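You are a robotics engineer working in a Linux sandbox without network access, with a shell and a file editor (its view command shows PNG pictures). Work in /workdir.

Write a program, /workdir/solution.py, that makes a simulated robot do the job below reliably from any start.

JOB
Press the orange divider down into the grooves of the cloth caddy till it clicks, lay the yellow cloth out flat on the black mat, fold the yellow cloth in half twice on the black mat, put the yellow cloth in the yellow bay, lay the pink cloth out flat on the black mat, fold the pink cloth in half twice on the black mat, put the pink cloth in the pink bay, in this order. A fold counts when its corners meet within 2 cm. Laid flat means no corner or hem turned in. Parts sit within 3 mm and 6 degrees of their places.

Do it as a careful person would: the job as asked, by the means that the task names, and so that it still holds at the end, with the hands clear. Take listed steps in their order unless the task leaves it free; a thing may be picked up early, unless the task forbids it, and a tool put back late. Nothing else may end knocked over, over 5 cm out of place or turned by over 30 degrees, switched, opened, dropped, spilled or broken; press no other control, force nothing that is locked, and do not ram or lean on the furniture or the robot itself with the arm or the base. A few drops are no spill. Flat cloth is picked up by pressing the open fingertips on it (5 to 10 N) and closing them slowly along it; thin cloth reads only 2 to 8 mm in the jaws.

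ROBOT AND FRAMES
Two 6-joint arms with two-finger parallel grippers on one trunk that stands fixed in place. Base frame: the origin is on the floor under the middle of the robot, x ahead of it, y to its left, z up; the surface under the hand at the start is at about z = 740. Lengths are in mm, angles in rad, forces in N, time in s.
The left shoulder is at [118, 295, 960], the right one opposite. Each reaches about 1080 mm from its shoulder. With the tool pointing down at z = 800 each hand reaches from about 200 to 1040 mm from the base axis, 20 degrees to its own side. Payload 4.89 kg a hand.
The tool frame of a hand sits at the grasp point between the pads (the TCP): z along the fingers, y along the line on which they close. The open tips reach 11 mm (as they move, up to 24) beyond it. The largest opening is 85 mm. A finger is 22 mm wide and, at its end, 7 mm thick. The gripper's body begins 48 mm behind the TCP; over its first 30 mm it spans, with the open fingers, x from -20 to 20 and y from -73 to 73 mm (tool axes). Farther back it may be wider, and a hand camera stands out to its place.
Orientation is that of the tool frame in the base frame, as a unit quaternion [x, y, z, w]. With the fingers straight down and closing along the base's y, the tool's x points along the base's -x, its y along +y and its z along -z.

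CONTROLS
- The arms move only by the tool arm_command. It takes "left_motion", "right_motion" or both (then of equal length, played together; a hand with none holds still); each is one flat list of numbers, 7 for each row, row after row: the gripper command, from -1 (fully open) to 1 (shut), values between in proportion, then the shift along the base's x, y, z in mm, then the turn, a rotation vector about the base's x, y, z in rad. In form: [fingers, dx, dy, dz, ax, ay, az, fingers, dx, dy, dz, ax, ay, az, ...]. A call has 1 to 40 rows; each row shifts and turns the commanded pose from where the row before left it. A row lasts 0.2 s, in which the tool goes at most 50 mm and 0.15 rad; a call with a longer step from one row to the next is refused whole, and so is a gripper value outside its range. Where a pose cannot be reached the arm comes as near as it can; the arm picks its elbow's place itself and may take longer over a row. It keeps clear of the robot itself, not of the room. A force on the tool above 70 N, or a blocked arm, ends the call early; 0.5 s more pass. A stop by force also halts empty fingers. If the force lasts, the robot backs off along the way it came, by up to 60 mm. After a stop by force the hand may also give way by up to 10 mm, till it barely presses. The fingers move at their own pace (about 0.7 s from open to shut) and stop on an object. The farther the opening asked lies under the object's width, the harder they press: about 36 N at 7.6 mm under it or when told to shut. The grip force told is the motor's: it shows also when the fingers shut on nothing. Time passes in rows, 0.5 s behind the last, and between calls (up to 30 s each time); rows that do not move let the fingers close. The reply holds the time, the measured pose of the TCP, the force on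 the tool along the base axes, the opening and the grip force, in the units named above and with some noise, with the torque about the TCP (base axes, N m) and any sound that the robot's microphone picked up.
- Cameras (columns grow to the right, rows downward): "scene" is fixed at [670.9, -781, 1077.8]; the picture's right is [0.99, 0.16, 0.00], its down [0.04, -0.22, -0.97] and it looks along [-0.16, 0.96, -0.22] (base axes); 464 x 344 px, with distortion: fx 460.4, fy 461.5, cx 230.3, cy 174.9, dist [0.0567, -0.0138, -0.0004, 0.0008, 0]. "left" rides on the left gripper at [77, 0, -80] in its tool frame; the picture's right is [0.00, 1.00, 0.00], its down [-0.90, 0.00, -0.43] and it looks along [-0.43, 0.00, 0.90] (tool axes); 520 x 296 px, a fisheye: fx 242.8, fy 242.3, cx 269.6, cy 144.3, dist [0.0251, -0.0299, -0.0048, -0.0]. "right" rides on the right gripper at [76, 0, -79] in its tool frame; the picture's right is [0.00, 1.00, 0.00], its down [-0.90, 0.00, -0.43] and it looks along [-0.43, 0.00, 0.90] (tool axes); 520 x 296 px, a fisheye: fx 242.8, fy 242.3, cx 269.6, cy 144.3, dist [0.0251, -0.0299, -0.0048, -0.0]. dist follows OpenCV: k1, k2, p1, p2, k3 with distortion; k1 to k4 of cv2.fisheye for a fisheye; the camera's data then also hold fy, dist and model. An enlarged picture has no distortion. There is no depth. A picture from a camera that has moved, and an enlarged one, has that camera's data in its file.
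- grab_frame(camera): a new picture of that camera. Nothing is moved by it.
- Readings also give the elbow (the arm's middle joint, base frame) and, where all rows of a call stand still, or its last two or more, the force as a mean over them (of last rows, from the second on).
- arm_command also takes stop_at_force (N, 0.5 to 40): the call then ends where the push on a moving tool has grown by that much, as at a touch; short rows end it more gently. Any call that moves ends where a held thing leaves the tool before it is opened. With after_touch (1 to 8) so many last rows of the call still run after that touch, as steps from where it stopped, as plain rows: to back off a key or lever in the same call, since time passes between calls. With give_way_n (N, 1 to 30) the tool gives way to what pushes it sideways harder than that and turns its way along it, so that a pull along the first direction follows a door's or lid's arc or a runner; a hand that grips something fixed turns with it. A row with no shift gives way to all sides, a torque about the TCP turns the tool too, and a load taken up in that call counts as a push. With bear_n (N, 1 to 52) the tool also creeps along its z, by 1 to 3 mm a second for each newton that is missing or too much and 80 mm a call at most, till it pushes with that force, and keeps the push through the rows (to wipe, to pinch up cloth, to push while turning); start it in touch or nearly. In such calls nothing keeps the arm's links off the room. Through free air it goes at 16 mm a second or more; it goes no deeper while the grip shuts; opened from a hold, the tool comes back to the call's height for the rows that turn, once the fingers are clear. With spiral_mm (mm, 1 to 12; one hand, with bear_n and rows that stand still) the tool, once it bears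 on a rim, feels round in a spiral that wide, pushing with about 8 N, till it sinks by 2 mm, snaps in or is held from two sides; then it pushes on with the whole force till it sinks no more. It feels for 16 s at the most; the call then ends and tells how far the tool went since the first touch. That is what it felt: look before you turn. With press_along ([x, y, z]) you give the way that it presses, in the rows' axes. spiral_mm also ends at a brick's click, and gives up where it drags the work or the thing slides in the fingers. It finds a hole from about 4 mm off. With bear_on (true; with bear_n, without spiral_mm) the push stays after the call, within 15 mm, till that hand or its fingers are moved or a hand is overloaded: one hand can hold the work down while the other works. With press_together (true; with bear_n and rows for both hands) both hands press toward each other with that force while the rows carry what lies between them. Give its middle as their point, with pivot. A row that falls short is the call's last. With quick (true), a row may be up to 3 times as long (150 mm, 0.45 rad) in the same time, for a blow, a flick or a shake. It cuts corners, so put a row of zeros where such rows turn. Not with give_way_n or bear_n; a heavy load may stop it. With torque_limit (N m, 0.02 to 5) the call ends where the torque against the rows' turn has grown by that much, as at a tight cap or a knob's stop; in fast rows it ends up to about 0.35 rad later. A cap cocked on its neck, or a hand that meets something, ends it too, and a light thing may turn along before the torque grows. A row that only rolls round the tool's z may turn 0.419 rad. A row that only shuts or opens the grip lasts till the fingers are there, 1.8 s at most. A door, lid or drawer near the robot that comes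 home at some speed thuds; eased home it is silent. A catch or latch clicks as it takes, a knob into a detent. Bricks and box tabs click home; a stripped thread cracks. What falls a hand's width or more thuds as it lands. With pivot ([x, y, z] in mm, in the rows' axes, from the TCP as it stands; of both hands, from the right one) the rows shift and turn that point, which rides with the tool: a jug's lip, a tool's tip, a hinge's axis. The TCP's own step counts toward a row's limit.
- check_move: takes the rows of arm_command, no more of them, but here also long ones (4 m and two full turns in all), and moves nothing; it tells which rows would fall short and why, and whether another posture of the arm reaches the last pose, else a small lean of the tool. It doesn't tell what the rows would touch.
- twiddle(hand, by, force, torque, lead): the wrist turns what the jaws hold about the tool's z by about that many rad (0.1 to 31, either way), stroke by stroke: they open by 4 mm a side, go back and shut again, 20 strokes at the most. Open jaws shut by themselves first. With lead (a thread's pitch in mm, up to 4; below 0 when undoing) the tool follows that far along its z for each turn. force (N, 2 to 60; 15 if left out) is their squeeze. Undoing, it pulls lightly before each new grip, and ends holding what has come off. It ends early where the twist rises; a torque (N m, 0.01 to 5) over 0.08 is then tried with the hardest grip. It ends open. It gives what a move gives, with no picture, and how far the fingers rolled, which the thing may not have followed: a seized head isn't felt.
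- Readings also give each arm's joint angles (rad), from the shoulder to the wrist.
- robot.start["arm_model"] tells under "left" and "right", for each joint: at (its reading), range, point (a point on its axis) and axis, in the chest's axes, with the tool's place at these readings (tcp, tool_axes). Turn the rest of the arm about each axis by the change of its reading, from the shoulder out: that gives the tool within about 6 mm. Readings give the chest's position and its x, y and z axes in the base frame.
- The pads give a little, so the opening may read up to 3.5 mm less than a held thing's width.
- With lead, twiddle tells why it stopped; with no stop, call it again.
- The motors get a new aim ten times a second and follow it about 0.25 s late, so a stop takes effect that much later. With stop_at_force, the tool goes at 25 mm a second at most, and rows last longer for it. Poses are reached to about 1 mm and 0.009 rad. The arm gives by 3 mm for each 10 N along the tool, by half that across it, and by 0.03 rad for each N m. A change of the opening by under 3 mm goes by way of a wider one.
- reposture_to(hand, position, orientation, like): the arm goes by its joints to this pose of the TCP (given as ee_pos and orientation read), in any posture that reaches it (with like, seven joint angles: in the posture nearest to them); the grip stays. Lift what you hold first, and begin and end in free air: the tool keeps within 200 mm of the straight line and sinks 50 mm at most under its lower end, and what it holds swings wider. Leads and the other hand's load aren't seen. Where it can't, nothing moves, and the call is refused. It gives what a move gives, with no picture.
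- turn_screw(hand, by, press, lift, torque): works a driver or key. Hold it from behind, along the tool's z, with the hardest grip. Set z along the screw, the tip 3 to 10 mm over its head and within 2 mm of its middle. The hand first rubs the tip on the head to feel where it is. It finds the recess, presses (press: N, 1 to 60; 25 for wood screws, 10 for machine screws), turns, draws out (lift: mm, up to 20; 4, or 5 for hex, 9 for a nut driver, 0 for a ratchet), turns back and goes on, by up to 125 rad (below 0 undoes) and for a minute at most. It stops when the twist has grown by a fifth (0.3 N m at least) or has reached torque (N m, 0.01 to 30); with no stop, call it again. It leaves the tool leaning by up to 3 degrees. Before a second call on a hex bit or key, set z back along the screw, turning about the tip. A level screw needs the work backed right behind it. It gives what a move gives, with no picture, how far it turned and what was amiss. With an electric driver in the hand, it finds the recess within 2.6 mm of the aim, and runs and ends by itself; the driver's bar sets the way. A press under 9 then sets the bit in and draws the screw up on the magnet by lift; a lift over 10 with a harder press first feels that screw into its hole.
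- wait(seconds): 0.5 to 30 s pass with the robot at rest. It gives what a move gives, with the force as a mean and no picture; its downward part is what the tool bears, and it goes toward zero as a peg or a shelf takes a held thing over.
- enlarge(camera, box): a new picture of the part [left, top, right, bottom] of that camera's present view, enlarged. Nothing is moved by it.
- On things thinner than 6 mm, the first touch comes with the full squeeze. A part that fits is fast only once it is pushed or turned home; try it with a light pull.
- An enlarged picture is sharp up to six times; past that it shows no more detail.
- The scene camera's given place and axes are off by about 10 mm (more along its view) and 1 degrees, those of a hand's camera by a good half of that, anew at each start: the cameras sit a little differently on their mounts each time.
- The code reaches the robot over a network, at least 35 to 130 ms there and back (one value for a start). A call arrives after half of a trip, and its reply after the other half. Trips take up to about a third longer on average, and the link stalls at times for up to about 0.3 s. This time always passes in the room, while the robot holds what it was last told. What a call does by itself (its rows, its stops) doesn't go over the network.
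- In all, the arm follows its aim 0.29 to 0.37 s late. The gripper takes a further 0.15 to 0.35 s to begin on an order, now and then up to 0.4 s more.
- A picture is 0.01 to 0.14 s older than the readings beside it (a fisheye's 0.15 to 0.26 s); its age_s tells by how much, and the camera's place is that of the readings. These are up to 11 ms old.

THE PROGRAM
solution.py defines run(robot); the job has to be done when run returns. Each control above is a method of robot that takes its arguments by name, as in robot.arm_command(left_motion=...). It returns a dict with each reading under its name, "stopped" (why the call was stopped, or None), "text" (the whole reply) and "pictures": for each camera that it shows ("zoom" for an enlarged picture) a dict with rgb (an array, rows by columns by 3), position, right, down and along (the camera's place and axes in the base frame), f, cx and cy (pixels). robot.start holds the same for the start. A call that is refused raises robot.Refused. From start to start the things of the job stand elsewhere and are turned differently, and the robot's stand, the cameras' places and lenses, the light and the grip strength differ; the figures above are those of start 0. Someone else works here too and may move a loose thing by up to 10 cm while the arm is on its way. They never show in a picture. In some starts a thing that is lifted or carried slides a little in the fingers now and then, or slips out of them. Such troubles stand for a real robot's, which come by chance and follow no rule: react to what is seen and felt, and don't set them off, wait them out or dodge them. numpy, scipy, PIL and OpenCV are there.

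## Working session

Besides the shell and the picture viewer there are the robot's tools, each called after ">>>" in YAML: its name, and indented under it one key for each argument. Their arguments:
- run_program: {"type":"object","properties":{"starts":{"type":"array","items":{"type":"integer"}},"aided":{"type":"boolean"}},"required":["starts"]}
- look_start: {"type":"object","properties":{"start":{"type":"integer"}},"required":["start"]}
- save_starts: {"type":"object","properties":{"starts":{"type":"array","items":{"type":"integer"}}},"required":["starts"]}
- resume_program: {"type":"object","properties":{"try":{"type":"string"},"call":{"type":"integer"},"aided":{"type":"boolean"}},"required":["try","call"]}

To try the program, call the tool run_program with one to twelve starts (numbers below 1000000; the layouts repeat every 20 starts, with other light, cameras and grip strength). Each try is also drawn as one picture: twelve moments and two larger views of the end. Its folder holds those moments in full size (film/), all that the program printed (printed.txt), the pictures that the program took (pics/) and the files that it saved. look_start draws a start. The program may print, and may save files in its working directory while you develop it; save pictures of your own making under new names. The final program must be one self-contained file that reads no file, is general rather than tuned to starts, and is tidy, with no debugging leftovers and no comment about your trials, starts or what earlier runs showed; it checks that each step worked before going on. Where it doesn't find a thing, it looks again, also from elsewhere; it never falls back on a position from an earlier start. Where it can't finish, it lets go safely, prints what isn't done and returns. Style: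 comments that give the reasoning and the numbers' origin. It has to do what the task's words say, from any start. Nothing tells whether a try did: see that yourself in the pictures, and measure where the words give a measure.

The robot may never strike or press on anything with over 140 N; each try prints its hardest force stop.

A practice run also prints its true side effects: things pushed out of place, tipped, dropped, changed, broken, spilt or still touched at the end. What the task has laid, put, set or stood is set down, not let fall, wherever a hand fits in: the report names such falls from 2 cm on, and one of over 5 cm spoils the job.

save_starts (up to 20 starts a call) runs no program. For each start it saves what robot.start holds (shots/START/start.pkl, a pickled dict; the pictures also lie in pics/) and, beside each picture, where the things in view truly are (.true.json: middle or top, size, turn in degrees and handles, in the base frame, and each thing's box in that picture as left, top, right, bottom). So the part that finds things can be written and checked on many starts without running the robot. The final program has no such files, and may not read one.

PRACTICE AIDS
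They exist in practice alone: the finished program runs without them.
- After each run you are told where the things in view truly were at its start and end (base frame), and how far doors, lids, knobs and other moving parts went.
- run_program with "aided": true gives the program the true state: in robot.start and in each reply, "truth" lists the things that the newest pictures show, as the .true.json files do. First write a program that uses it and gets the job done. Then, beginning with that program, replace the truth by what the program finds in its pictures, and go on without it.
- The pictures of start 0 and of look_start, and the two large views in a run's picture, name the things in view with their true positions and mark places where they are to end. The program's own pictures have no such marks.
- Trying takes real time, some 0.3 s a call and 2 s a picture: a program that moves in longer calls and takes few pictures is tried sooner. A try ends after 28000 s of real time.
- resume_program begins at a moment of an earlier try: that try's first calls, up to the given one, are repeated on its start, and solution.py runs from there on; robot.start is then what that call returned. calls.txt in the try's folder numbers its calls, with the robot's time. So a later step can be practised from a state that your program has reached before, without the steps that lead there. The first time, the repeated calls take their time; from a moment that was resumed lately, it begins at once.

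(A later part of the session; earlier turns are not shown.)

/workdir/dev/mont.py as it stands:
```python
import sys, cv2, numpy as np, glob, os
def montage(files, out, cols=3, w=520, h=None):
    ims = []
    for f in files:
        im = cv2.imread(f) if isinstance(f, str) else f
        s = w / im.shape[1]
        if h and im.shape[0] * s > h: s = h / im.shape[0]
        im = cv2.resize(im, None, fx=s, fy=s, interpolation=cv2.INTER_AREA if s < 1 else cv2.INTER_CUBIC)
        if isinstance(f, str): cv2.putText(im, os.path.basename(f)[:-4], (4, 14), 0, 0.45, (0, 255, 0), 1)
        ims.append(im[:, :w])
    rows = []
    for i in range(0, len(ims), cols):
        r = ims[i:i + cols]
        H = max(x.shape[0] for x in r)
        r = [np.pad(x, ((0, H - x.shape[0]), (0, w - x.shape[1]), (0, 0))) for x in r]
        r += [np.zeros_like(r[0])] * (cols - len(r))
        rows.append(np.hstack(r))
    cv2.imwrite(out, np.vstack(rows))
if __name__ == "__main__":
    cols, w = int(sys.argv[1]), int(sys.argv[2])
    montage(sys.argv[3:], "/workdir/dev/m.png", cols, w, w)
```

View /workdir/dev/m.png

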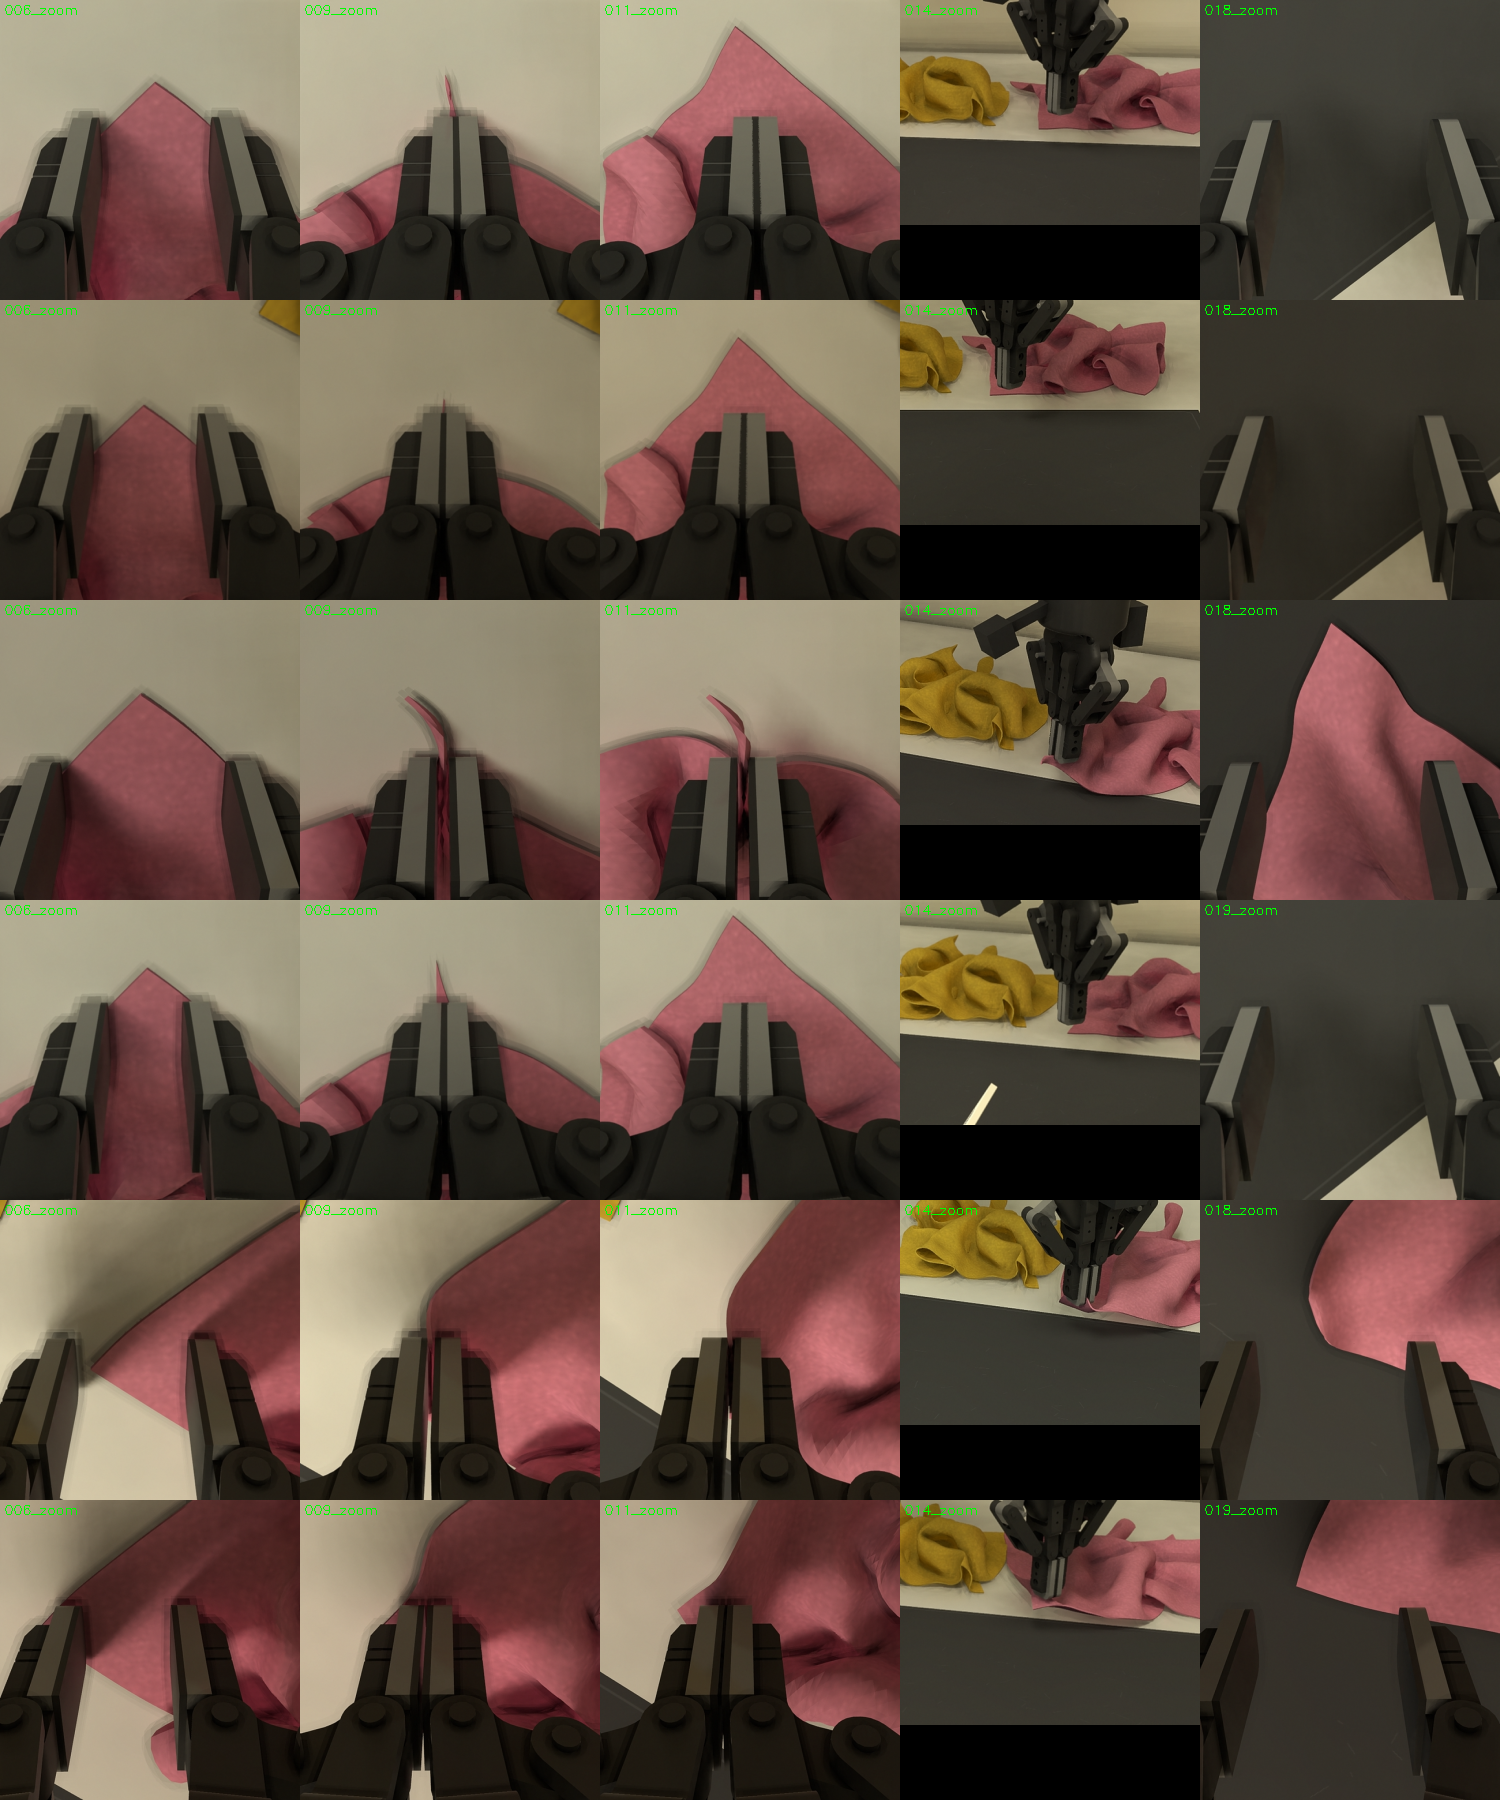

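```bash
cd /workdir/dev && mkdir -p src && cat > src/a_motion.py <<'EOF'
import itertools
import math
from collections import namedtuple

import cv2
import numpy as np
from scipy import ndimage
from scipy.optimize import least_squares
from scipy.spatial.transform import Rotation

# ----------------------------------------------------------------------------------------------
# Geometry
# ----------------------------------------------------------------------------------------------

HANDS = ("left", "right")
UP = np.array([0.0, 0.0, 1.0])
WIDE_OPEN = 85.0
Pose = namedtuple("Pose", "p R")      # the TCP, and the tool's axes as the columns of a matrix


class Trouble(Exception):
    """A step went wrong; the caller looks again and repeats it, or gives up."""


def unit(v):
    return np.asarray(v, float) / (np.linalg.norm(v) + 1e-12)


def toward(angle):
    return np.array([math.cos(angle), math.sin(angle)])


def heading(v):
    return math.atan2(v[1], v[0])


def across(v):
    """The level vector v turned a quarter turn to the left."""
    return np.array([-v[1], v[0]], float)


def wrap(angle, period=2 * math.pi):
    return (angle + period / 2) % period - period / 2


def at_height(xy, z):
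    xy = np.asarray(xy, float)[..., :2]
    return np.concatenate([xy, np.full(xy.shape[:-1] + (1,), float(z))], axis=-1)


def turn(vector):
    return Rotation.from_rotvec(vector).as_matrix()


def leaning(lean):
    """The turn that swings downward fingers toward the level vector lean, by its length in rad."""
    return turn([lean[1], -lean[0], 0.0])


def tool_axes(yaw, lean=(0.0, 0.0)):
    """Fingers down with the camera looking toward yaw and the jaws closing across it, then leant."""
    return leaning(lean) @ turn(yaw * UP) @ np.diag([-1.0, 1.0, -1.0])


def raised(pose, by):
    return Pose(pose.p + by * UP, pose.R)


def tip_reach(opening):
    """How far the fingertips stand beyond the TCP.

    They swing on 57 mm links, from 11 mm when wide open to 24 mm when nearly shut."""
    sine = opening / 114.0 - 0.087
    return 11.0 + 53.7 * (math.sqrt(1 - sine * sine) - 0.7525)


def tip_pose(point, R, opening=0.0):
    """The pose that puts the middle of the fingertips over a point, their lowest edge at its height."""
    # A tip is 22 mm wide and 7 mm thick, so one of its edges hangs lower when the tool leans.
    droop = 11.0 * abs(R[2, 0]) + (opening / 2 + 7.0) * abs(R[2, 1])
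    return Pose(np.asarray(point, float) + droop * UP - tip_reach(opening) * R[:, 2], R)


# ----------------------------------------------------------------------------------------------
# Arms
# ----------------------------------------------------------------------------------------------

class Arms:
    """Moves one or both hands through poses, and keeps the latest readings."""

    ROW_TIME, ROW_TURN, MOST_ROWS = 0.2, 0.14, 40       # just inside arm_command's limits

    def __init__(self, robot):
        self.robot = robot
        self.reading = robot.start
        self.model = robot.start["arm_model"]
        self.chest = np.array(robot.start["chest position"], float)
        self.aim = {hand: self.pose(hand) for hand in HANDS}
        self.opening = {hand: WIDE_OPEN for hand in HANDS}
        self.heard = []

    def pose(self, hand):
        return Pose(np.array(self.reading[hand + "_ee_pos"], float),
                    Rotation.from_quat(self.reading[hand + "_orientation"]).as_matrix())

    def tip(self, hand):
        p, R = self.pose(hand)
        return p + tip_reach(self.width(hand)) * R[:, 2]

    def width(self, hand):
        return float(self.reading[hand + "_width"])

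    def force(self, hand):
        return np.array(self.reading.get(hand + "_mean force", self.reading[hand + "_ft_force"]), float)

    def shoulder(self, hand):
        return self.chest + np.array(self.model[hand]["point"][0], float)

    def bearing(self, hand, point):
        """The heading from the arm's first axis to a point; the wrist rolls 2.7 rad either way of it."""
        return heading(np.asarray(point)[:2] - self.shoulder(hand)[:2])

    def slack(self, hand, pose):
        """How far the arm is from being stretched straight at a pose, in mm.

        Lengths from arm_model: upper arm 425, forearm 392, sideways offset 134, wrist link 100,
        and 242 from the wrist to the TCP."""
        fingers = pose.R[:, 2]
        wrist = pose.p - 242.0 * fingers - self.shoulder(hand)
        offset = math.asin(min(1.0, 134.0 / np.linalg.norm(wrist[:2])))
        ahead = toward(heading(wrist) + (offset if hand == "left" else -offset))
        link = unit(np.cross(fingers, at_height(across(ahead), 0)))
        return 817.0 - np.linalg.norm(wrist - 100.0 * link)

    def play(self, rows, **options):
        """Sends rows, given as {hand: [(opening, shift, turn), ...]}; returns why it stopped, or None."""
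        count = len(next(iter(rows.values())))
        for first in range(0, count, self.MOST_ROWS):
            motions = {}
            for hand, its_rows in rows.items():
                flat = []
                for opening, shift, spin in its_rows[first:first + self.MOST_ROWS]:
                    flat += [1 - 2 * opening / WIDE_OPEN, *shift, *spin]
                    self.aim[hand] = Pose(self.aim[hand].p + shift, turn(spin) @ self.aim[hand].R)
                    self.opening[hand] = opening
                motions[hand + "_motion"] = [float(value) for value in flat]
            try:
                self.reading = self.robot.arm_command(**motions, **options)
            finally:
                self._recover_aims(rows, forced=bool(options))
            if self.reading.get("heard"):
                self.heard.append(str(self.reading["heard"]))
            if self.reading["stopped"]:
                return self.reading["stopped"]
        return None

    def _recover_aims(self, hands, forced):
        # Rows are steps from the commanded pose. Where the robot has changed that by itself, it is
        # found again from the measured pose and the arm's give: 0.3 mm/N along the tool, half across.
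        for hand in hands:
            p, R = self.pose(hand)
            twist = Rotation.from_matrix(R @ self.aim[hand].R.T).magnitude()
            if forced or np.linalg.norm(p - self.aim[hand].p) > 2.5 or twist > 0.02:
                force = self.force(hand)
                if np.linalg.norm(force) > 3.0:                 # below that it is sensor noise
                    p = p - R @ (np.array([0.15, 0.15, 0.3]) * (R.T @ force))
                self.aim[hand] = Pose(p, R if twist > 0.02 else self.aim[hand].R)

    def rows_through(self, paths, speed, opening=None):
        """Rows that take the hands through their lists of poses in step with each other."""
        rows = {hand: [] for hand in paths}
        here = {hand: self.aim[hand] for hand in paths}
        for goals in zip(*paths.values()):
            legs = {hand: (goal.p - here[hand].p, Rotation.from_matrix(goal.R @ here[hand].R.T).as_rotvec())
                    for hand, goal in zip(paths, goals)}
            count = max(max(1, math.ceil(np.linalg.norm(shift) / (speed * self.ROW_TIME)),
                            math.ceil(np.linalg.norm(spin) / self.ROW_TURN)) for shift, spin in legs.values())
            for hand, (shift, spin) in legs.items():
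                jaws = self.opening[hand] if opening is None else opening
                rows[hand] += [(jaws, shift / count, spin / count)] * count
            here = dict(zip(paths, goals))
        return rows

    def follow(self, paths, speed=220.0, opening=None):
        """Moves through {hand: [pose, ...]} at speed mm/s and makes sure that the hands got there."""
        stopped = self.play(self.rows_through(paths, speed, opening))
        if stopped:
            raise Trouble(stopped)
        for hand, path in paths.items():
            if np.linalg.norm(self.pose(hand).p - path[-1].p) > 10.0:
                raise Trouble(f"the {hand} hand fell short of its goal")

    def go(self, goals, speed=220.0, opening=None):
        self.follow({hand: [goal] for hand, goal in goals.items()}, speed, opening)

    def stand(self, hands, openings, **options):
        """Rows that move the fingers alone, through a list of openings."""
        zero = np.zeros(3)
        return self.play({hand: [(opening, zero, zero) for opening in openings] for hand in hands}, **options)
EOF
cat > src/b_camera.py <<'EOF'


# ----------------------------------------------------------------------------------------------
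# Cameras
# ----------------------------------------------------------------------------------------------

class View:
    """A picture from a hand camera, with the geometry to go between its pixels and the base frame."""

    def __init__(self, picture, mount, tool, opening):
        self.picture, self.tool, self.opening = picture, tool, opening
        self.rgb = picture["rgb"]
        self.focal = np.array([picture["f"], picture.get("fy", picture["f"])], float)
        self.centre = np.array([picture["cx"], picture["cy"]], float)
        self.remount(mount)

    def remount(self, mount):
        """mount is the camera's error on its bracket: a shift (mm) and a turn (rad) in its own axes."""
        told = np.column_stack([self.picture[name] for name in ("right", "down", "along")])
        self.place = np.asarray(self.picture["position"], float) + told @ mount[:3]
        self.axes = told @ turn(mount[3:])

    def pixels(self, points):
        local = (np.asarray(points, float) - self.place) @ self.axes
        side, depth = local[..., :2], local[..., 2:]
        if self.picture.get("model") != "fisheye":
            return self.centre + self.focal * side / np.maximum(depth, 1e-3)
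        radius = np.linalg.norm(side, axis=-1, keepdims=True) + 1e-9
        angle = np.minimum(np.arctan2(radius, depth), 1.3)      # the lens law turns back beyond its rim
        law = 1 + sum(k * angle ** (2 * n + 2) for n, k in enumerate(self.picture["dist"]))
        return self.centre + self.focal * side * angle * law / radius

    def rays(self, pixels):
        """Lines of sight of an enlarged picture, which has no distortion."""
        return at_height((np.asarray(pixels, float) - self.centre) / self.focal, 1.0) @ self.axes.T

    def on_plane(self, pixels, z):
        rays = self.rays(pixels)
        return (self.place + rays * (z - self.place[2]) / rays[..., 2:])[..., :2]

    def unblocked(self):
        """The pixels that show the room rather than this hand's own gripper or the lens's rim."""
        free = np.ones(self.rgb.shape[:2], np.uint8)
        half, tip = self.opening / 2, tip_reach(self.opening)
        # Boxes in the tool frame, a few mm larger than the fingers, their links and the body.
        boxes = [((-42, 42), (-45, 45), (-75, -42))]
        for side in (-1, 1):
            boxes.append(((-16, 16), (side * (half - 5), side * (half + 20)), (-30, tip + 5)))
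            boxes.append(((-25, 25), (side * (half - 15), side * 80), (-75, tip - 32)))
        for box in boxes:
            corners = np.array(list(itertools.product(*(np.linspace(*span, 3) for span in box))))
            outline = np.clip(self.pixels(self.tool.p + corners @ self.tool.R.T), -9999, 9999)
            cv2.fillConvexPoly(free, cv2.convexHull(outline.astype(np.int32)), 0)
        if self.picture.get("model") == "fisheye":
            rows, columns = np.indices(free.shape)
            free[np.hypot(columns - self.centre[0], rows - self.centre[1]) > self.focal[0]] = 0
        return free > 0


class Plan:
    """A view redrawn as a map of a level plane: columns run along x and rows along y."""

    def __init__(self, view, z, middle, half, cell=1.0):
        self.view, self.z, self.cell = view, z, cell
        self.origin = np.asarray(middle, float)[:2] - half
        count = int(2 * half / cell) + 1
        cells = np.stack(np.meshgrid(np.arange(count), np.arange(count)), axis=-1)
        source = view.pixels(at_height(self.points(cells), z)).astype(np.float32)
        self.rgb = cv2.remap(view.rgb, source, None, cv2.INTER_LINEAR)
        self.seen = cv2.remap(view.unblocked().astype(np.uint8) * 255, source, None, cv2.INTER_LINEAR) == 255

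    def points(self, cells):
        return self.origin + self.cell * np.asarray(cells, float)

    def cells(self, points):
        return (np.asarray(points, float)[..., :2] - self.origin) / self.cell

    def sample(self, image, points):
        return sample(image, self.cells(points))


def sample(image, pixels):
    """An image's values between its pixels; zero outside it."""
    pixels = np.asarray(pixels, float)
    flat = pixels.reshape(-1, 2)
    values = ndimage.map_coordinates(np.asarray(image, np.float32), [flat[:, 1], flat[:, 0]], order=1)
    return values.reshape(pixels.shape[:-1])


class Eyes:
    """Takes pictures with the hand cameras."""

    # The open fingers hide the picture's lower part; the middle of the rest lies 13 degrees
    # from the fingers' direction, so an upright hand looks down at that slant.
    SLANT = math.radians(13)

    def __init__(self, robot, arms):
        self.robot, self.arms = robot, arms
        self.mount = {hand: np.zeros(6) for hand in HANDS}
        self.first = {hand: self.wide(hand) for hand in HANDS}

    def _view(self, hand, picture):
        return View(picture, self.mount[hand], self.arms.pose(hand), self.arms.width(hand))

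    def wide(self, hand):
        return self._view(hand, self.robot.grab_frame(camera=hand)["pictures"][hand])

    def expected(self, hand, tool):
        """The geometry of the whole fisheye view as it would be from a tool pose."""
        first = self.first[hand]
        swing = tool.R @ first.tool.R.T
        picture = dict(first.picture, position=tool.p + swing @ (first.picture["position"] - first.tool.p))
        picture.update({name: swing @ first.picture[name] for name in ("right", "down", "along")})
        return View(picture, self.mount[hand], tool, self.arms.width(hand))

    def close_up(self, hand, points):
        """An enlarged picture that takes in the given points."""
        whole = self.expected(hand, self.arms.pose(hand))
        pixels = whole.pixels(points)
        size = np.array(whole.rgb.shape[1::-1])
        low = np.clip(pixels.min(axis=0), 0, size - 40)
        high = np.clip(pixels.max(axis=0), low + 40, size)
        reply = self.robot.enlarge(camera=hand, box=[int(value) for value in (*low, *high)])
        return self._view(hand, reply["pictures"]["zoom"])

    def pose_to_see(self, hand, point, yaw, distance, slant=SLANT):
        """The tool pose whose camera sees a point from that far, looking toward yaw and down at a slant."""
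        R = tool_axes(yaw, (slant - self.SLANT) * toward(yaw))
        sight = at_height(math.sin(slant) * toward(yaw), -math.cos(slant))
        first = self.first[hand]
        return Pose(point - distance * sight - R @ first.tool.R.T @ (first.place - first.tool.p), R)


def square(middle, half, yaw=0.0):
    """The corners of a level square or rectangle, anticlockwise."""
    corners = np.array([[-1, -1], [1, -1], [1, 1], [-1, 1]]) * half
    return np.asarray(middle, float)[:2] + corners @ np.array([toward(yaw), across(toward(yaw))])
EOF
python3 - <<'EOF'
import pickle
L=[pickle.load(open(f'../shots/{s}/start.pkl','rb'))['left_ee_pos'] for s in range(20)]
AM=pickle.load(open('../shots/0/start.pkl','rb'))['arm_model']
AM={h:{'point':AM[h]['point'][:1]} for h in AM}
open('dbg.py','w').write(f'''

# ---- development only ----
import time, pickle, os
_L = {L}
_AM = {AM}
'''+'''
def start_index(robot):
    return int(np.argmin(np.linalg.norm(np.array(_L) - robot.start["left_ee_pos"], axis=1)))
_T0 = time.time()
TRUTH = {}
NAMES = ["yellow cloth"]
_N = [0]
_NOW = [0.0]
def fmt(v):
    if isinstance(v, (float, np.floating)): return f"{v:.2f}"
    if isinstance(v, np.ndarray): return str(np.round(v, 2 if np.abs(v).max(initial=0) < 10 else 1).tolist())
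    return str(v)
def log(*a):
    with open("log.txt", "a") as f: f.write(" ".join(fmt(v) for v in a) + "\\n")
def _note(r):
    for t in r.get("truth", []) or []:
        TRUTH[t["name"]] = t
        if t["name"] in NAMES:
            if "own_corners" in t: log("      TRUE", t["name"], np.array(t["own_corners"]).astype(int).tolist(), "top", int(t["top_z"]), "open", t["lies_open"], {k: v for k, v in t.items() if k not in ("name", "own_corners", "top_z", "lies_open", "corners")})
            else: log("      TRUE", t["name"], t.get("centre"), t.get("yaw"), t.get("tilt"), t.get("foot_top_z"))
class Spy:
    def __init__(self, robot):
        self._r = robot; self.start = dict(robot.start); self.Refused = robot.Refused; self.n = 0
        if "left_ee_pos" not in self.start: self.start = dict(robot.wait(seconds=0.5)); self.n = 1
        self.start.setdefault("arm_model", _AM)
        _note(self.start)
    def __getattr__(self, name):
        fn = getattr(self._r, name)
        def call(**kw):
            self.n += 1
            try: r = fn(**kw)
            except self.Refused as e:
                log("    REFUSED", name, e); raise
            if "time_s" in r:
                _NOW[0] = r["time_s"]
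                s = f"    #{self.n} [{r['time_s']:.0f}s real {time.time()-_T0:.0f}]"
                for h in HANDS:
                    if h + "_motion" in kw or kw.get("hand") == h:
                        s += f" {h[0].upper()} n={len(kw.get(h+'_motion',[]))//7} p={r[h+'_ee_pos']} F={r.get(h+'_mean force', r[h+'_ft_force'])} w={r[h+'_width']} g={r[h+'_gripper_force']}"
                ex = {k: v for k, v in r.items() if not (k.startswith(("left_", "right_", "left j", "right j", "chest", "stopped")) or k in ("text", "time_s", "truth", "pictures"))}
                log(s, ("STOP " + r["stopped"][:130]) if r["stopped"] else "", ex or "")
            elif name == "check_move":
                if "every row" not in r["text"]: log("    check", r["text"][:200])
            else: _note(r)
            return r
        return call
_view0 = Eyes._view
def _view(self, hand, picture):
    v = _view0(self, hand, picture)
    os.makedirs("v", exist_ok=True)
    _N[0] += 1
    name = f"v/{_N[0]:03d}_{hand[0]}"
    cv2.imwrite(name + ".png", picture["rgb"][:, :, ::-1])
    pickle.dump(({k: x for k, x in picture.items() if k != "rgb"}, self.mount[hand].copy(), tuple(v.tool), v.opening, dict(TRUTH)), open(name + ".pkl", "wb"))
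    log("    view", name)
    v.name = name
    return v
Eyes._view = _view
_SC = {}
def side(robot, P, half=200):
    if "p" not in _SC: _SC["p"] = robot.grab_frame(camera="scene")["pictures"]["scene"]
    pic = _SC["p"]
    d = np.array(P, float) - pic["position"]; z = d @ pic["along"]
    u, v = pic["cx"] + pic["f"] * (d @ pic["right"]) / z, pic["cy"] + pic["f"] * (d @ pic["down"]) / z
    r = half * pic["f"] / z
    try: rr = robot.enlarge(camera="scene", box=[int(max(0, u - r)), int(max(0, v - .74 * r)), int(min(464, u + r)), int(min(344, v + .74 * r))])
    except robot.Refused: return
    _N[0] += 1
    os.makedirs("v", exist_ok=True)
    cv2.imwrite(f"v/{_N[0]:03d}_s.png", rr["pictures"]["zoom"]["rgb"][:, :, ::-1])
    log("    view", f"v/{_N[0]:03d}_s")
def load_view(path):
    path = path[:-4] if path.endswith((".png", ".pkl")) else path
    pic, mount, tool, opening, truth = pickle.load(open(path + ".pkl", "rb"))
    pic["rgb"] = cv2.imread(path + ".png")[:, :, ::-1].copy()
    v = View(pic, mount, Pose(*tool), opening); v.truth = truth; v.name = path; v.mount0 = mount
    return v
''')
EOF
cat > mk.sh <<'EOF'
#!/bin/bash
# usage: mk.sh experiment.py  -> builds a development solution.py and lib.py
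cd /workdir/dev
cat src/*.py dbg.py > lib.py
cat lib.py "$@" > ../solution.py
python3 -m py_compile ../solution.py && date
EOF
chmod +x mk.sh
cat > e4.py <<'EOF'

def run(robot):
    robot = Spy(robot); NAMES[:] = []
    arms = Arms(robot); eyes = Eyes(robot, arms)
    arms.go({"left": Pose(np.array([560, 420, 1200.]), tool_axes(0)), "right": Pose(np.array([560, -120, 1150.]), tool_axes(0))})
    eyes.wide("left"); eyes.wide("right")
    c = np.array([730, 330, 740.]); pts = at_height(square(c, 230), 740)
    arms.go({"right": Pose(np.array([450, -300, 1150.]), tool_axes(0))})
    for yaw, d, sl in ((0, 540, .23), (-1.2, 500, .35), (1.2, 500, .35), (0, 380, .7)):
        p = eyes.pose_to_see("left", c, yaw, d, sl); log("slack", arms.slack("left", p))
        arms.go({"left": p}); eyes.close_up("left", pts)
    arms.go({"left": Pose(np.array([500, 650, 1150.]), tool_axes(0))})
    for yaw, d, sl in ((0.85, 560, .5), (1.6, 520, .5), (0.3, 420, .75)):
        p = eyes.pose_to_see("right", c, yaw, d, sl); log("slack", arms.slack("right", p))
        arms.go({"right": p}); eyes.close_up("right", pts)
    c = np.array([730, 0, 744.])
    for yaw, d, sl in ((1.57, 330, .2), (0, 430, .3)):
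        p = eyes.pose_to_see("right", c, yaw, d, sl); log("slack", arms.slack("right", p))
        arms.go({"right": p}); eyes.close_up("right", at_height(square(c, np.array([210, 110])), 760))
    T = TRUTH["handled divider"]; c = np.array(T["centre"]); y0 = math.radians(T["yaw"])
    for yaw, d, sl in ((y0, 280, .23), (y0 - .8, 280, .5)):
        p = eyes.pose_to_see("right", c, yaw, d, sl); log("slack", arms.slack("right", p))
        arms.go({"right": p}); eyes.close_up("right", at_height(square(c, 120), 790))
EOF
./mk.sh e4.py
```

```text
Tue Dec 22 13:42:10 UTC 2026
```

>>> run_program:
  starts: [1,3,11,19]
  aided: true

```text
start 1: the program crashed; ended at 23 s after 18 calls; force stops 0; side effects: none; picture: runs/005_start1/film.png
truly, at the start (base frame, mm): handled divider middle [673.0, -190.0, 788.0], turned 20.0 degrees; yellow cloth middle [630.0, 671.0, 755.0], its own corners [[554.0, 775.0, 747.0], [554.0, 568.0, 744.0], [705.0, 582.0, 741.0], [712.0, 776.0, 741.0]], 36% lying open; black mat top [730.0, 330.0, 740.0], turned 90.0 degrees; yellow bay top [828.0, 0.0, 744.0], turned 90.0 degrees; pink cloth middle [831.0, 671.0, 754.0], its own corners [[723.0, 769.0, 743.0], [744.0, 578.0, 741.0], [887.0, 573.0, 741.0], [900.0, 764.0, 741.0]], 37% lying open; pink bay top [632.0, 0.0, 744.0], turned 90.0 degrees; cloth caddy middle [730.0, 0.0, 760.0], turned -90.0 degrees; divider stand middle [673.0, -190.0, 751.0], turned 20.0 degrees; silicone spacer middle [380.0, -305.0, 749.0], turned -90.0 degrees
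truly, at the end (base frame, mm): handled divider middle [673.0, -190.0, 788.0], turned 20.0 degrees; yellow cloth middle [630.0, 671.0, 755.0], its own corners [[554.0, 775.0, 747.0], [554.0, 568.0, 744.0], [705.0, 582.0, 741.0], [712.0, 776.0, 741.0]], 36% lying open; black mat top [730.0, 330.0, 740.0], turned 90.0 degrees; yellow bay top [828.0, 0.0, 744.0], turned 90.0 degrees; pink cloth middle [831.0, 671.0, 754.0], its own corners [[723.0, 769.0, 743.0], [744.0, 578.0, 741.0], [887.0, 573.0, 741.0], [900.0, 764.0, 741.0]], 37% lying open; pink bay top [632.0, 0.0, 744.0], turned 90.0 degrees; cloth caddy middle [730.0, 0.0, 760.0], turned -90.0 degrees
Traceback (most recent call last):
  File "solution.py", line 434, in run
    arms.go({"right": p}); eyes.close_up("right", pts)
    ~~~~~~~^^^^^^^^^^^^^^
  File "solution.py", line 194, in go
    self.follow({hand: [goal] for hand, goal in goals.items()}, speed, opening)
    ~~~~~~~~~~~^^^^^^^^^^^^^^^^^^^^^^^^^^^^^^^^^^^^^^^^^^^^^^^^^^^^^^^^^^^^^^^^
  File "solution.py", line 191, in follow
    raise Trouble(f"the {hand} hand fell short of its goal")
<run_path>.Trouble: the right hand fell short of its goal

start 3: the program crashed; ended at 26 s after 18 calls; force stops 0; side effects: none; picture: runs/005_start3/film.png
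truly, at the start (base frame, mm): handled divider middle [780.0, -194.0, 788.0], turned 11.0 degrees; yellow cloth middle [630.0, 671.0, 755.0], its own corners [[554.0, 775.0, 747.0], [553.0, 568.0, 744.0], [705.0, 582.0, 741.0], [712.0, 776.0, 741.0]], 36% lying open; black mat top [730.0, 330.0, 740.0], turned 90.0 degrees; yellow bay top [828.0, 0.0, 744.0], turned 90.0 degrees; pink cloth middle [831.0, 671.0, 754.0], its own corners [[723.0, 769.0, 743.0], [744.0, 579.0, 741.0], [886.0, 574.0, 741.0], [900.0, 764.0, 741.0]], 37% lying open; pink bay top [632.0, 0.0, 744.0], turned 90.0 degrees; cloth caddy middle [730.0, 0.0, 760.0], turned -90.0 degrees; divider stand middle [780.0, -194.0, 751.0], turned 11.0 degrees
truly, at the end (base frame, mm): handled divider middle [780.0, -194.0, 788.0], turned 11.0 degrees; yellow cloth middle [630.0, 671.0, 755.0], its own corners [[554.0, 775.0, 747.0], [553.0, 568.0, 744.0], [705.0, 582.0, 741.0], [712.0, 776.0, 741.0]], 36% lying open; black mat top [730.0, 330.0, 740.0], turned 90.0 degrees; yellow bay top [828.0, 0.0, 744.0], turned 90.0 degrees; pink cloth middle [831.0, 671.0, 754.0], its own corners [[723.0, 769.0, 743.0], [744.0, 579.0, 741.0], [886.0, 574.0, 741.0], [900.0, 764.0, 741.0]], 37% lying open; pink bay top [632.0, 0.0, 744.0], turned 90.0 degrees; cloth caddy middle [730.0, 0.0, 760.0], turned -90.0 degrees
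Traceback (most recent call last):
  File "solution.py", line 434, in run
    arms.go({"right": p}); eyes.close_up("right", pts)
    ~~~~~~~^^^^^^^^^^^^^^
  File "solution.py", line 194, in go
    self.follow({hand: [goal] for hand, goal in goals.items()}, speed, opening)
    ~~~~~~~~~~~^^^^^^^^^^^^^^^^^^^^^^^^^^^^^^^^^^^^^^^^^^^^^^^^^^^^^^^^^^^^^^^^
  File "solution.py", line 191, in follow
    raise Trouble(f"the {hand} hand fell short of its goal")
<run_path>.Trouble: the right hand fell short of its goal

start 11: the program crashed; ended at 26 s after 18 calls; force stops 0; side effects: none; picture: runs/005_start11/film.png
truly, at the start (base frame, mm): handled divider middle [750.0, -177.0, 788.0], turned -26.0 degrees; yellow cloth middle [630.0, 671.0, 755.0], its own corners [[554.0, 775.0, 747.0], [554.0, 568.0, 744.0], [705.0, 582.0, 741.0], [712.0, 776.0, 741.0]], 36% lying open; black mat top [730.0, 330.0, 740.0], turned 90.0 degrees; yellow bay top [828.0, 0.0, 744.0], turned 90.0 degrees; pink cloth middle [831.0, 671.0, 754.0], its own corners [[723.0, 769.0, 743.0], [744.0, 578.0, 741.0], [887.0, 573.0, 741.0], [900.0, 764.0, 741.0]], 37% lying open; pink bay top [632.0, 0.0, 744.0], turned 90.0 degrees; cloth caddy middle [730.0, 0.0, 760.0], turned -90.0 degrees; divider stand middle [750.0, -177.0, 751.0], turned -26.0 degrees
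truly, at the end (base frame, mm): handled divider middle [750.0, -177.0, 788.0], turned -26.0 degrees; yellow cloth middle [630.0, 671.0, 755.0], its own corners [[554.0, 775.0, 747.0], [554.0, 568.0, 744.0], [705.0, 582.0, 741.0], [712.0, 776.0, 741.0]], 36% lying open; black mat top [730.0, 330.0, 740.0], turned 90.0 degrees; yellow bay top [828.0, 0.0, 744.0], turned 90.0 degrees; pink cloth middle [831.0, 671.0, 754.0], its own corners [[723.0, 769.0, 743.0], [744.0, 578.0, 741.0], [887.0, 573.0, 741.0], [900.0, 764.0, 741.0]], 37% lying open; pink bay top [632.0, 0.0, 744.0], turned 90.0 degrees
Traceback (most recent call last):
  File "solution.py", line 434, in run
    arms.go({"right": p}); eyes.close_up("right", pts)
    ~~~~~~~^^^^^^^^^^^^^^
  File "solution.py", line 194, in go
    self.follow({hand: [goal] for hand, goal in goals.items()}, speed, opening)
    ~~~~~~~~~~~^^^^^^^^^^^^^^^^^^^^^^^^^^^^^^^^^^^^^^^^^^^^^^^^^^^^^^^^^^^^^^^^
  File "solution.py", line 191, in follow
    raise Trouble(f"the {hand} hand fell short of its goal")
<run_path>.Trouble: the right hand fell short of its goal

start 19: the program crashed; ended at 25 s after 18 calls; force stops 0; side effects: none; picture: runs/005_start19/film.png
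truly, at the start (base frame, mm): handled divider middle [669.0, -146.0, 788.0], turned -7.0 degrees; yellow cloth middle [630.0, 671.0, 755.0], its own corners [[554.0, 775.0, 747.0], [554.0, 568.0, 744.0], [705.0, 582.0, 741.0], [712.0, 776.0, 741.0]], 36% lying open; black mat top [730.0, 330.0, 740.0], turned 90.0 degrees; yellow bay top [828.0, 0.0, 744.0], turned 90.0 degrees; pink cloth middle [831.0, 671.0, 754.0], its own corners [[723.0, 769.0, 743.0], [744.0, 578.0, 741.0], [887.0, 573.0, 741.0], [900.0, 764.0, 741.0]], 37% lying open; pink bay top [632.0, 0.0, 744.0], turned 90.0 degrees
truly, at the end (base frame, mm): handled divider middle [669.0, -146.0, 788.0], turned -7.0 degrees; yellow cloth middle [630.0, 671.0, 755.0], its own corners [[554.0, 775.0, 747.0], [554.0, 568.0, 744.0], [705.0, 582.0, 741.0], [712.0, 776.0, 741.0]], 36% lying open; black mat top [730.0, 330.0, 740.0], turned 90.0 degrees; yellow bay top [828.0, 0.0, 744.0], turned 90.0 degrees; pink cloth middle [831.0, 671.0, 754.0], its own corners [[723.0, 769.0, 743.0], [744.0, 578.0, 741.0], [887.0, 573.0, 741.0], [900.0, 764.0, 741.0]], 37% lying open; pink bay top [632.0, 0.0, 744.0], turned 90.0 degrees; cloth caddy middle [730.0, 0.0, 760.0], turned -90.0 degrees
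Traceback (most recent call last):
  File "solution.py", line 434, in run
    arms.go({"right": p}); eyes.close_up("right", pts)
    ~~~~~~~^^^^^^^^^^^^^^
  File "solution.py", line 194, in go
    self.follow({hand: [goal] for hand, goal in goals.items()}, speed, opening)
    ~~~~~~~~~~~^^^^^^^^^^^^^^^^^^^^^^^^^^^^^^^^^^^^^^^^^^^^^^^^^^^^^^^^^^^^^^^^
  File "solution.py", line 191, in follow
    raise Trouble(f"the {hand} hand fell short of its goal")
<run_path>.Trouble: the right hand fell short of its goal
```

```bash
cd /workdir/dev; grep -v view ../runs/005_start3/log.txt | cut -c1-200; python3 mont.py 5 320 ../runs/005_start3/v/0{03,04,05,06,07,08,09,10,11,12,13,14,15}*.png ../runs/005_start19/v/0{03,04,05,09,12,14,15}*.png
```

```text
      TRUE yellow cloth [[554, 775, 747], [553, 568, 744], [705, 582, 741], [712, 776, 741]] top 796 open 0.36 {'centre': [630.0, 671.0, 755.0]}
    #3 [2s real 5] L n=6 p=[559.2, 420.3, 1199.2] F=[0.0, 0.0, 0.0] w=85.0 g=0.0 R n=6 p=[559.8, -120.7, 1150.8] F=[-0.7, 1.0, -0.7] w=85.2 g=0.1  
    #6 [4s real 9] R n=5 p=[450.0, -299.8, 1150.8] F=[-0.9, 0.3, -0.6] w=85.2 g=0.0  
slack 107.39
    #7 [6s real 10] L n=4 p=[684.5, 329.4, 1185.7] F=[0.5, -0.5, 0.1] w=85.0 g=0.0  
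slack 141.04
    #9 [9s real 14] L n=9 p=[698.2, 408.6, 1140.6] F=[0.3, 0.7, -0.4] w=85.0 g=0.0  
slack 117.06
    #11 [13s real 18] L n=18 p=[700.2, 249.7, 1140.9] F=[-0.5, 0.6, -0.3] w=85.0 g=0.1  
slack 414.23
    #13 [16s real 22] L n=9 p=[590.3, 328.3, 996.3] F=[0.3, -0.2, -0.6] w=85.0 g=0.0  
    #15 [19s real 27] L n=9 p=[499.3, 649.0, 1150.1] F=[-0.3, 0.9, 0.0] w=85.0 g=0.0  
slack 24.06
    #16 [23s real 30] R n=12 p=[615.2, 197.9, 1175.7] F=[0.4, 0.0, 0.6] w=85.2 g=0.0  
slack -43.03
    #18 [26s real 33] R n=6 p=[692.7, 181.9, 1151.3] F=[0.3, -0.9, 0.4] w=85.2 g=0.0  {'right hand out of reach, approached as far as the arm can': 'row 5 (row 5: joint 3 at its end (1 is at the shoul[ WARN:0@0.062] global loadsave.cpp:275 findDecoder imread_('../runs/005_start3/v/010*.png'): can't open/read file: check file path/integrity
Traceback (most recent call last):
  File "/workdir/dev/mont.py", line 21, in <module>
    montage(sys.argv[3:], "/workdir/dev/m.png", cols, w, w)
    ~~~~~~~^^^^^^^^^^^^^^^^^^^^^^^^^^^^^^^^^^^^^^^^^^^^^^^^
  File "/workdir/dev/mont.py", line 6, in montage
    s = w / im.shape[1]
            ^^^^^^^^
AttributeError: 'NoneType' object has no attribute 'shape'
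```

View /workdir/dev/m.png

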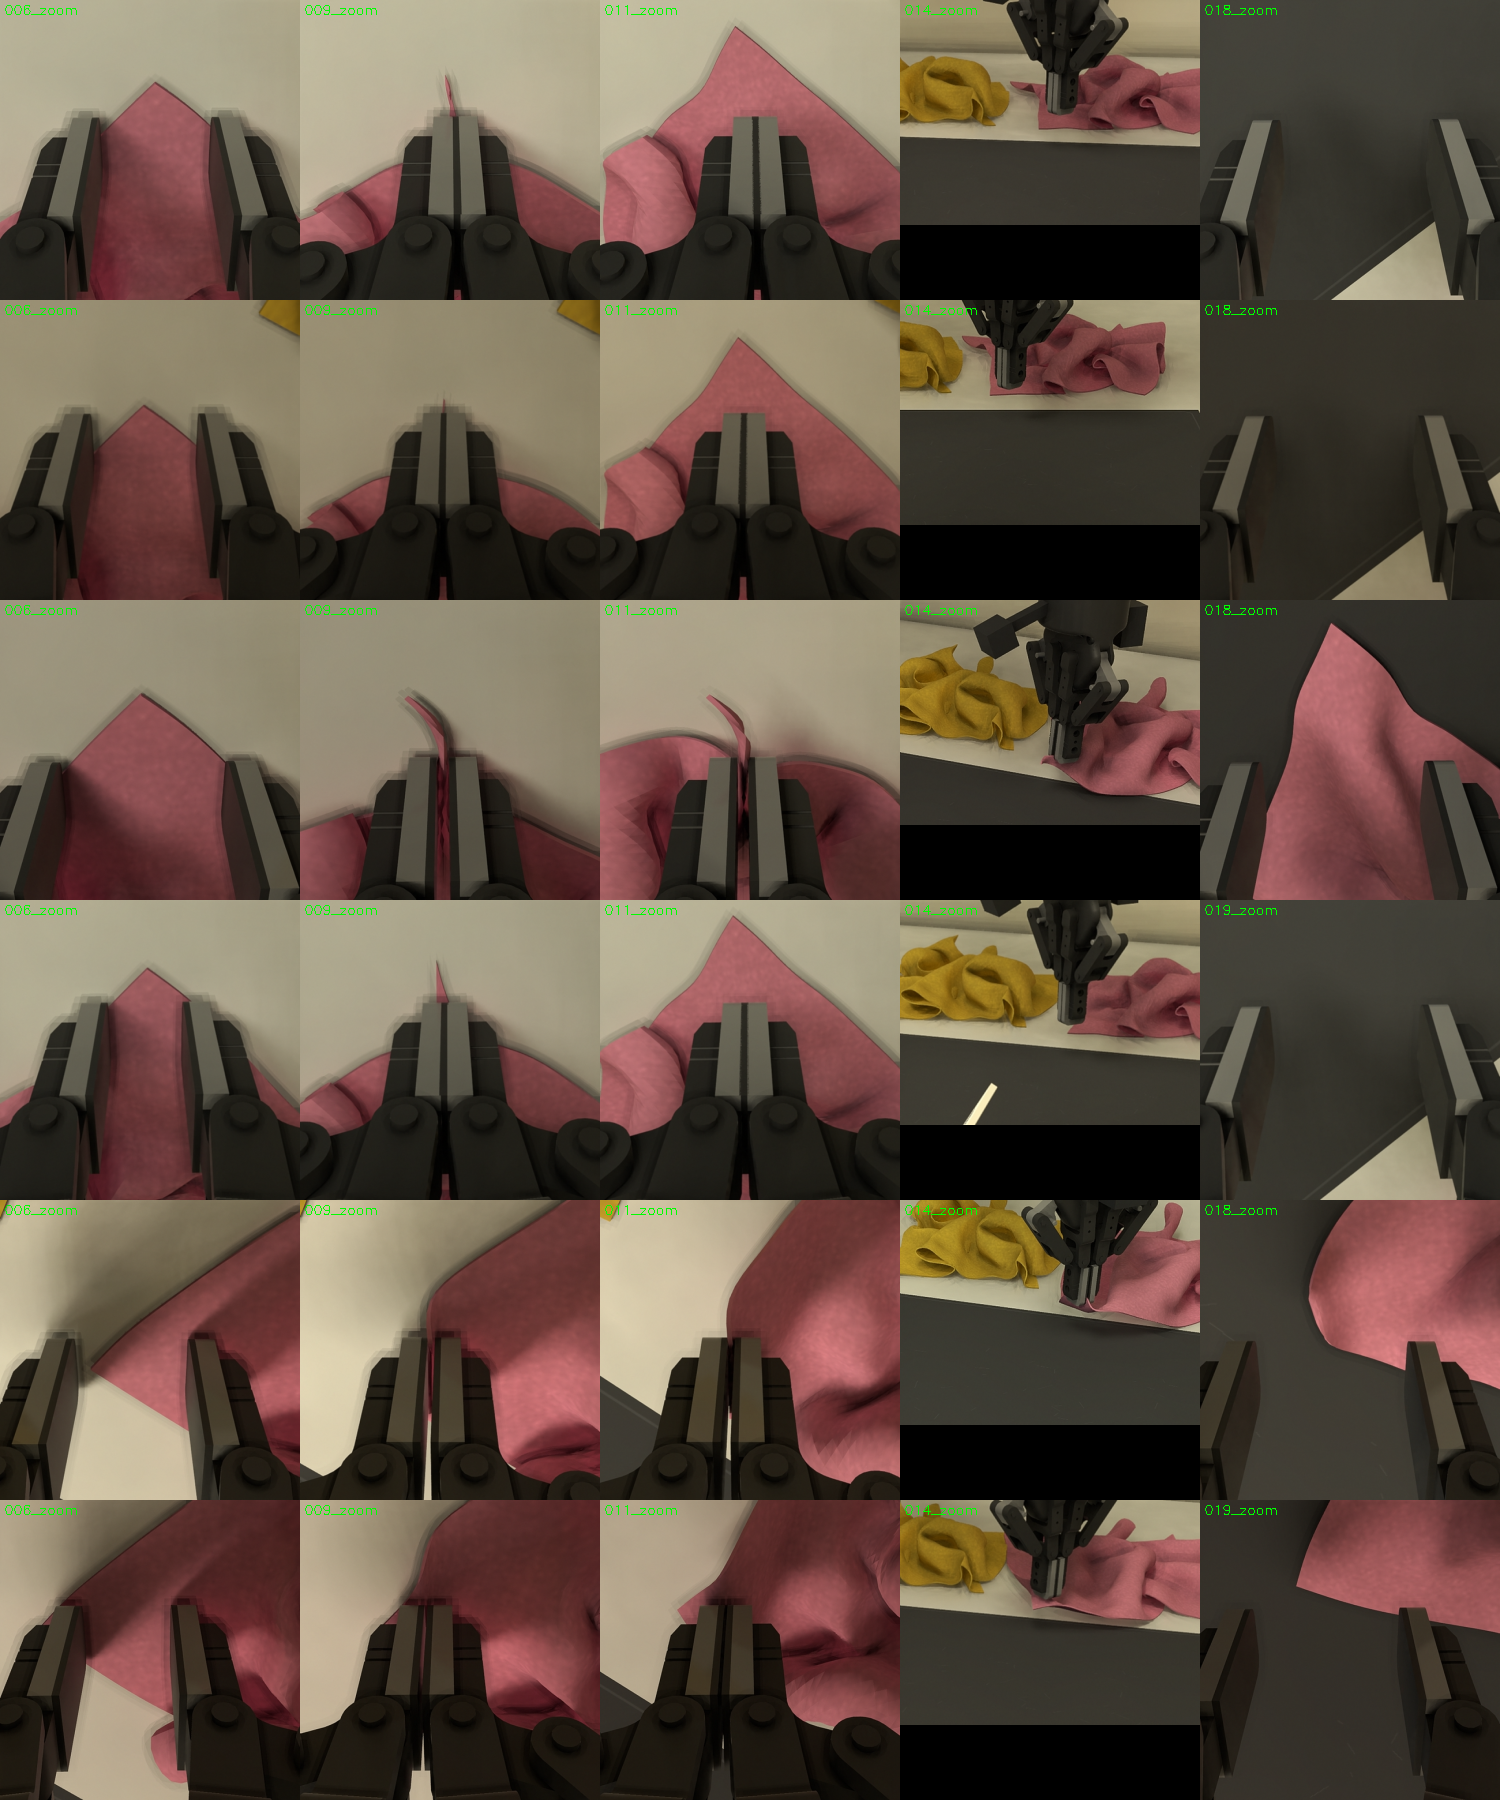

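```bash
cd /workdir/dev && sed -i 's/((0.85, 560, .5), (1.6, 520, .5), (0.3, 420, .75))/((0.85, 520, .55), (0.2, 450, .8))/' e4.py && sed -i 's/((1.57, 330, .2), (0, 430, .3))/((1.57, 330, .2), (0, 430, .3), (-1.2, 300, .2))/' e4.py && sed -i 's/    ims = \[\]/    ims = []\n    files = [f for f in files if not isinstance(f, str) or os.path.exists(f)]/' mont.py && ./mk.sh e4.py
```

```text
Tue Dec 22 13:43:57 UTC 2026
```

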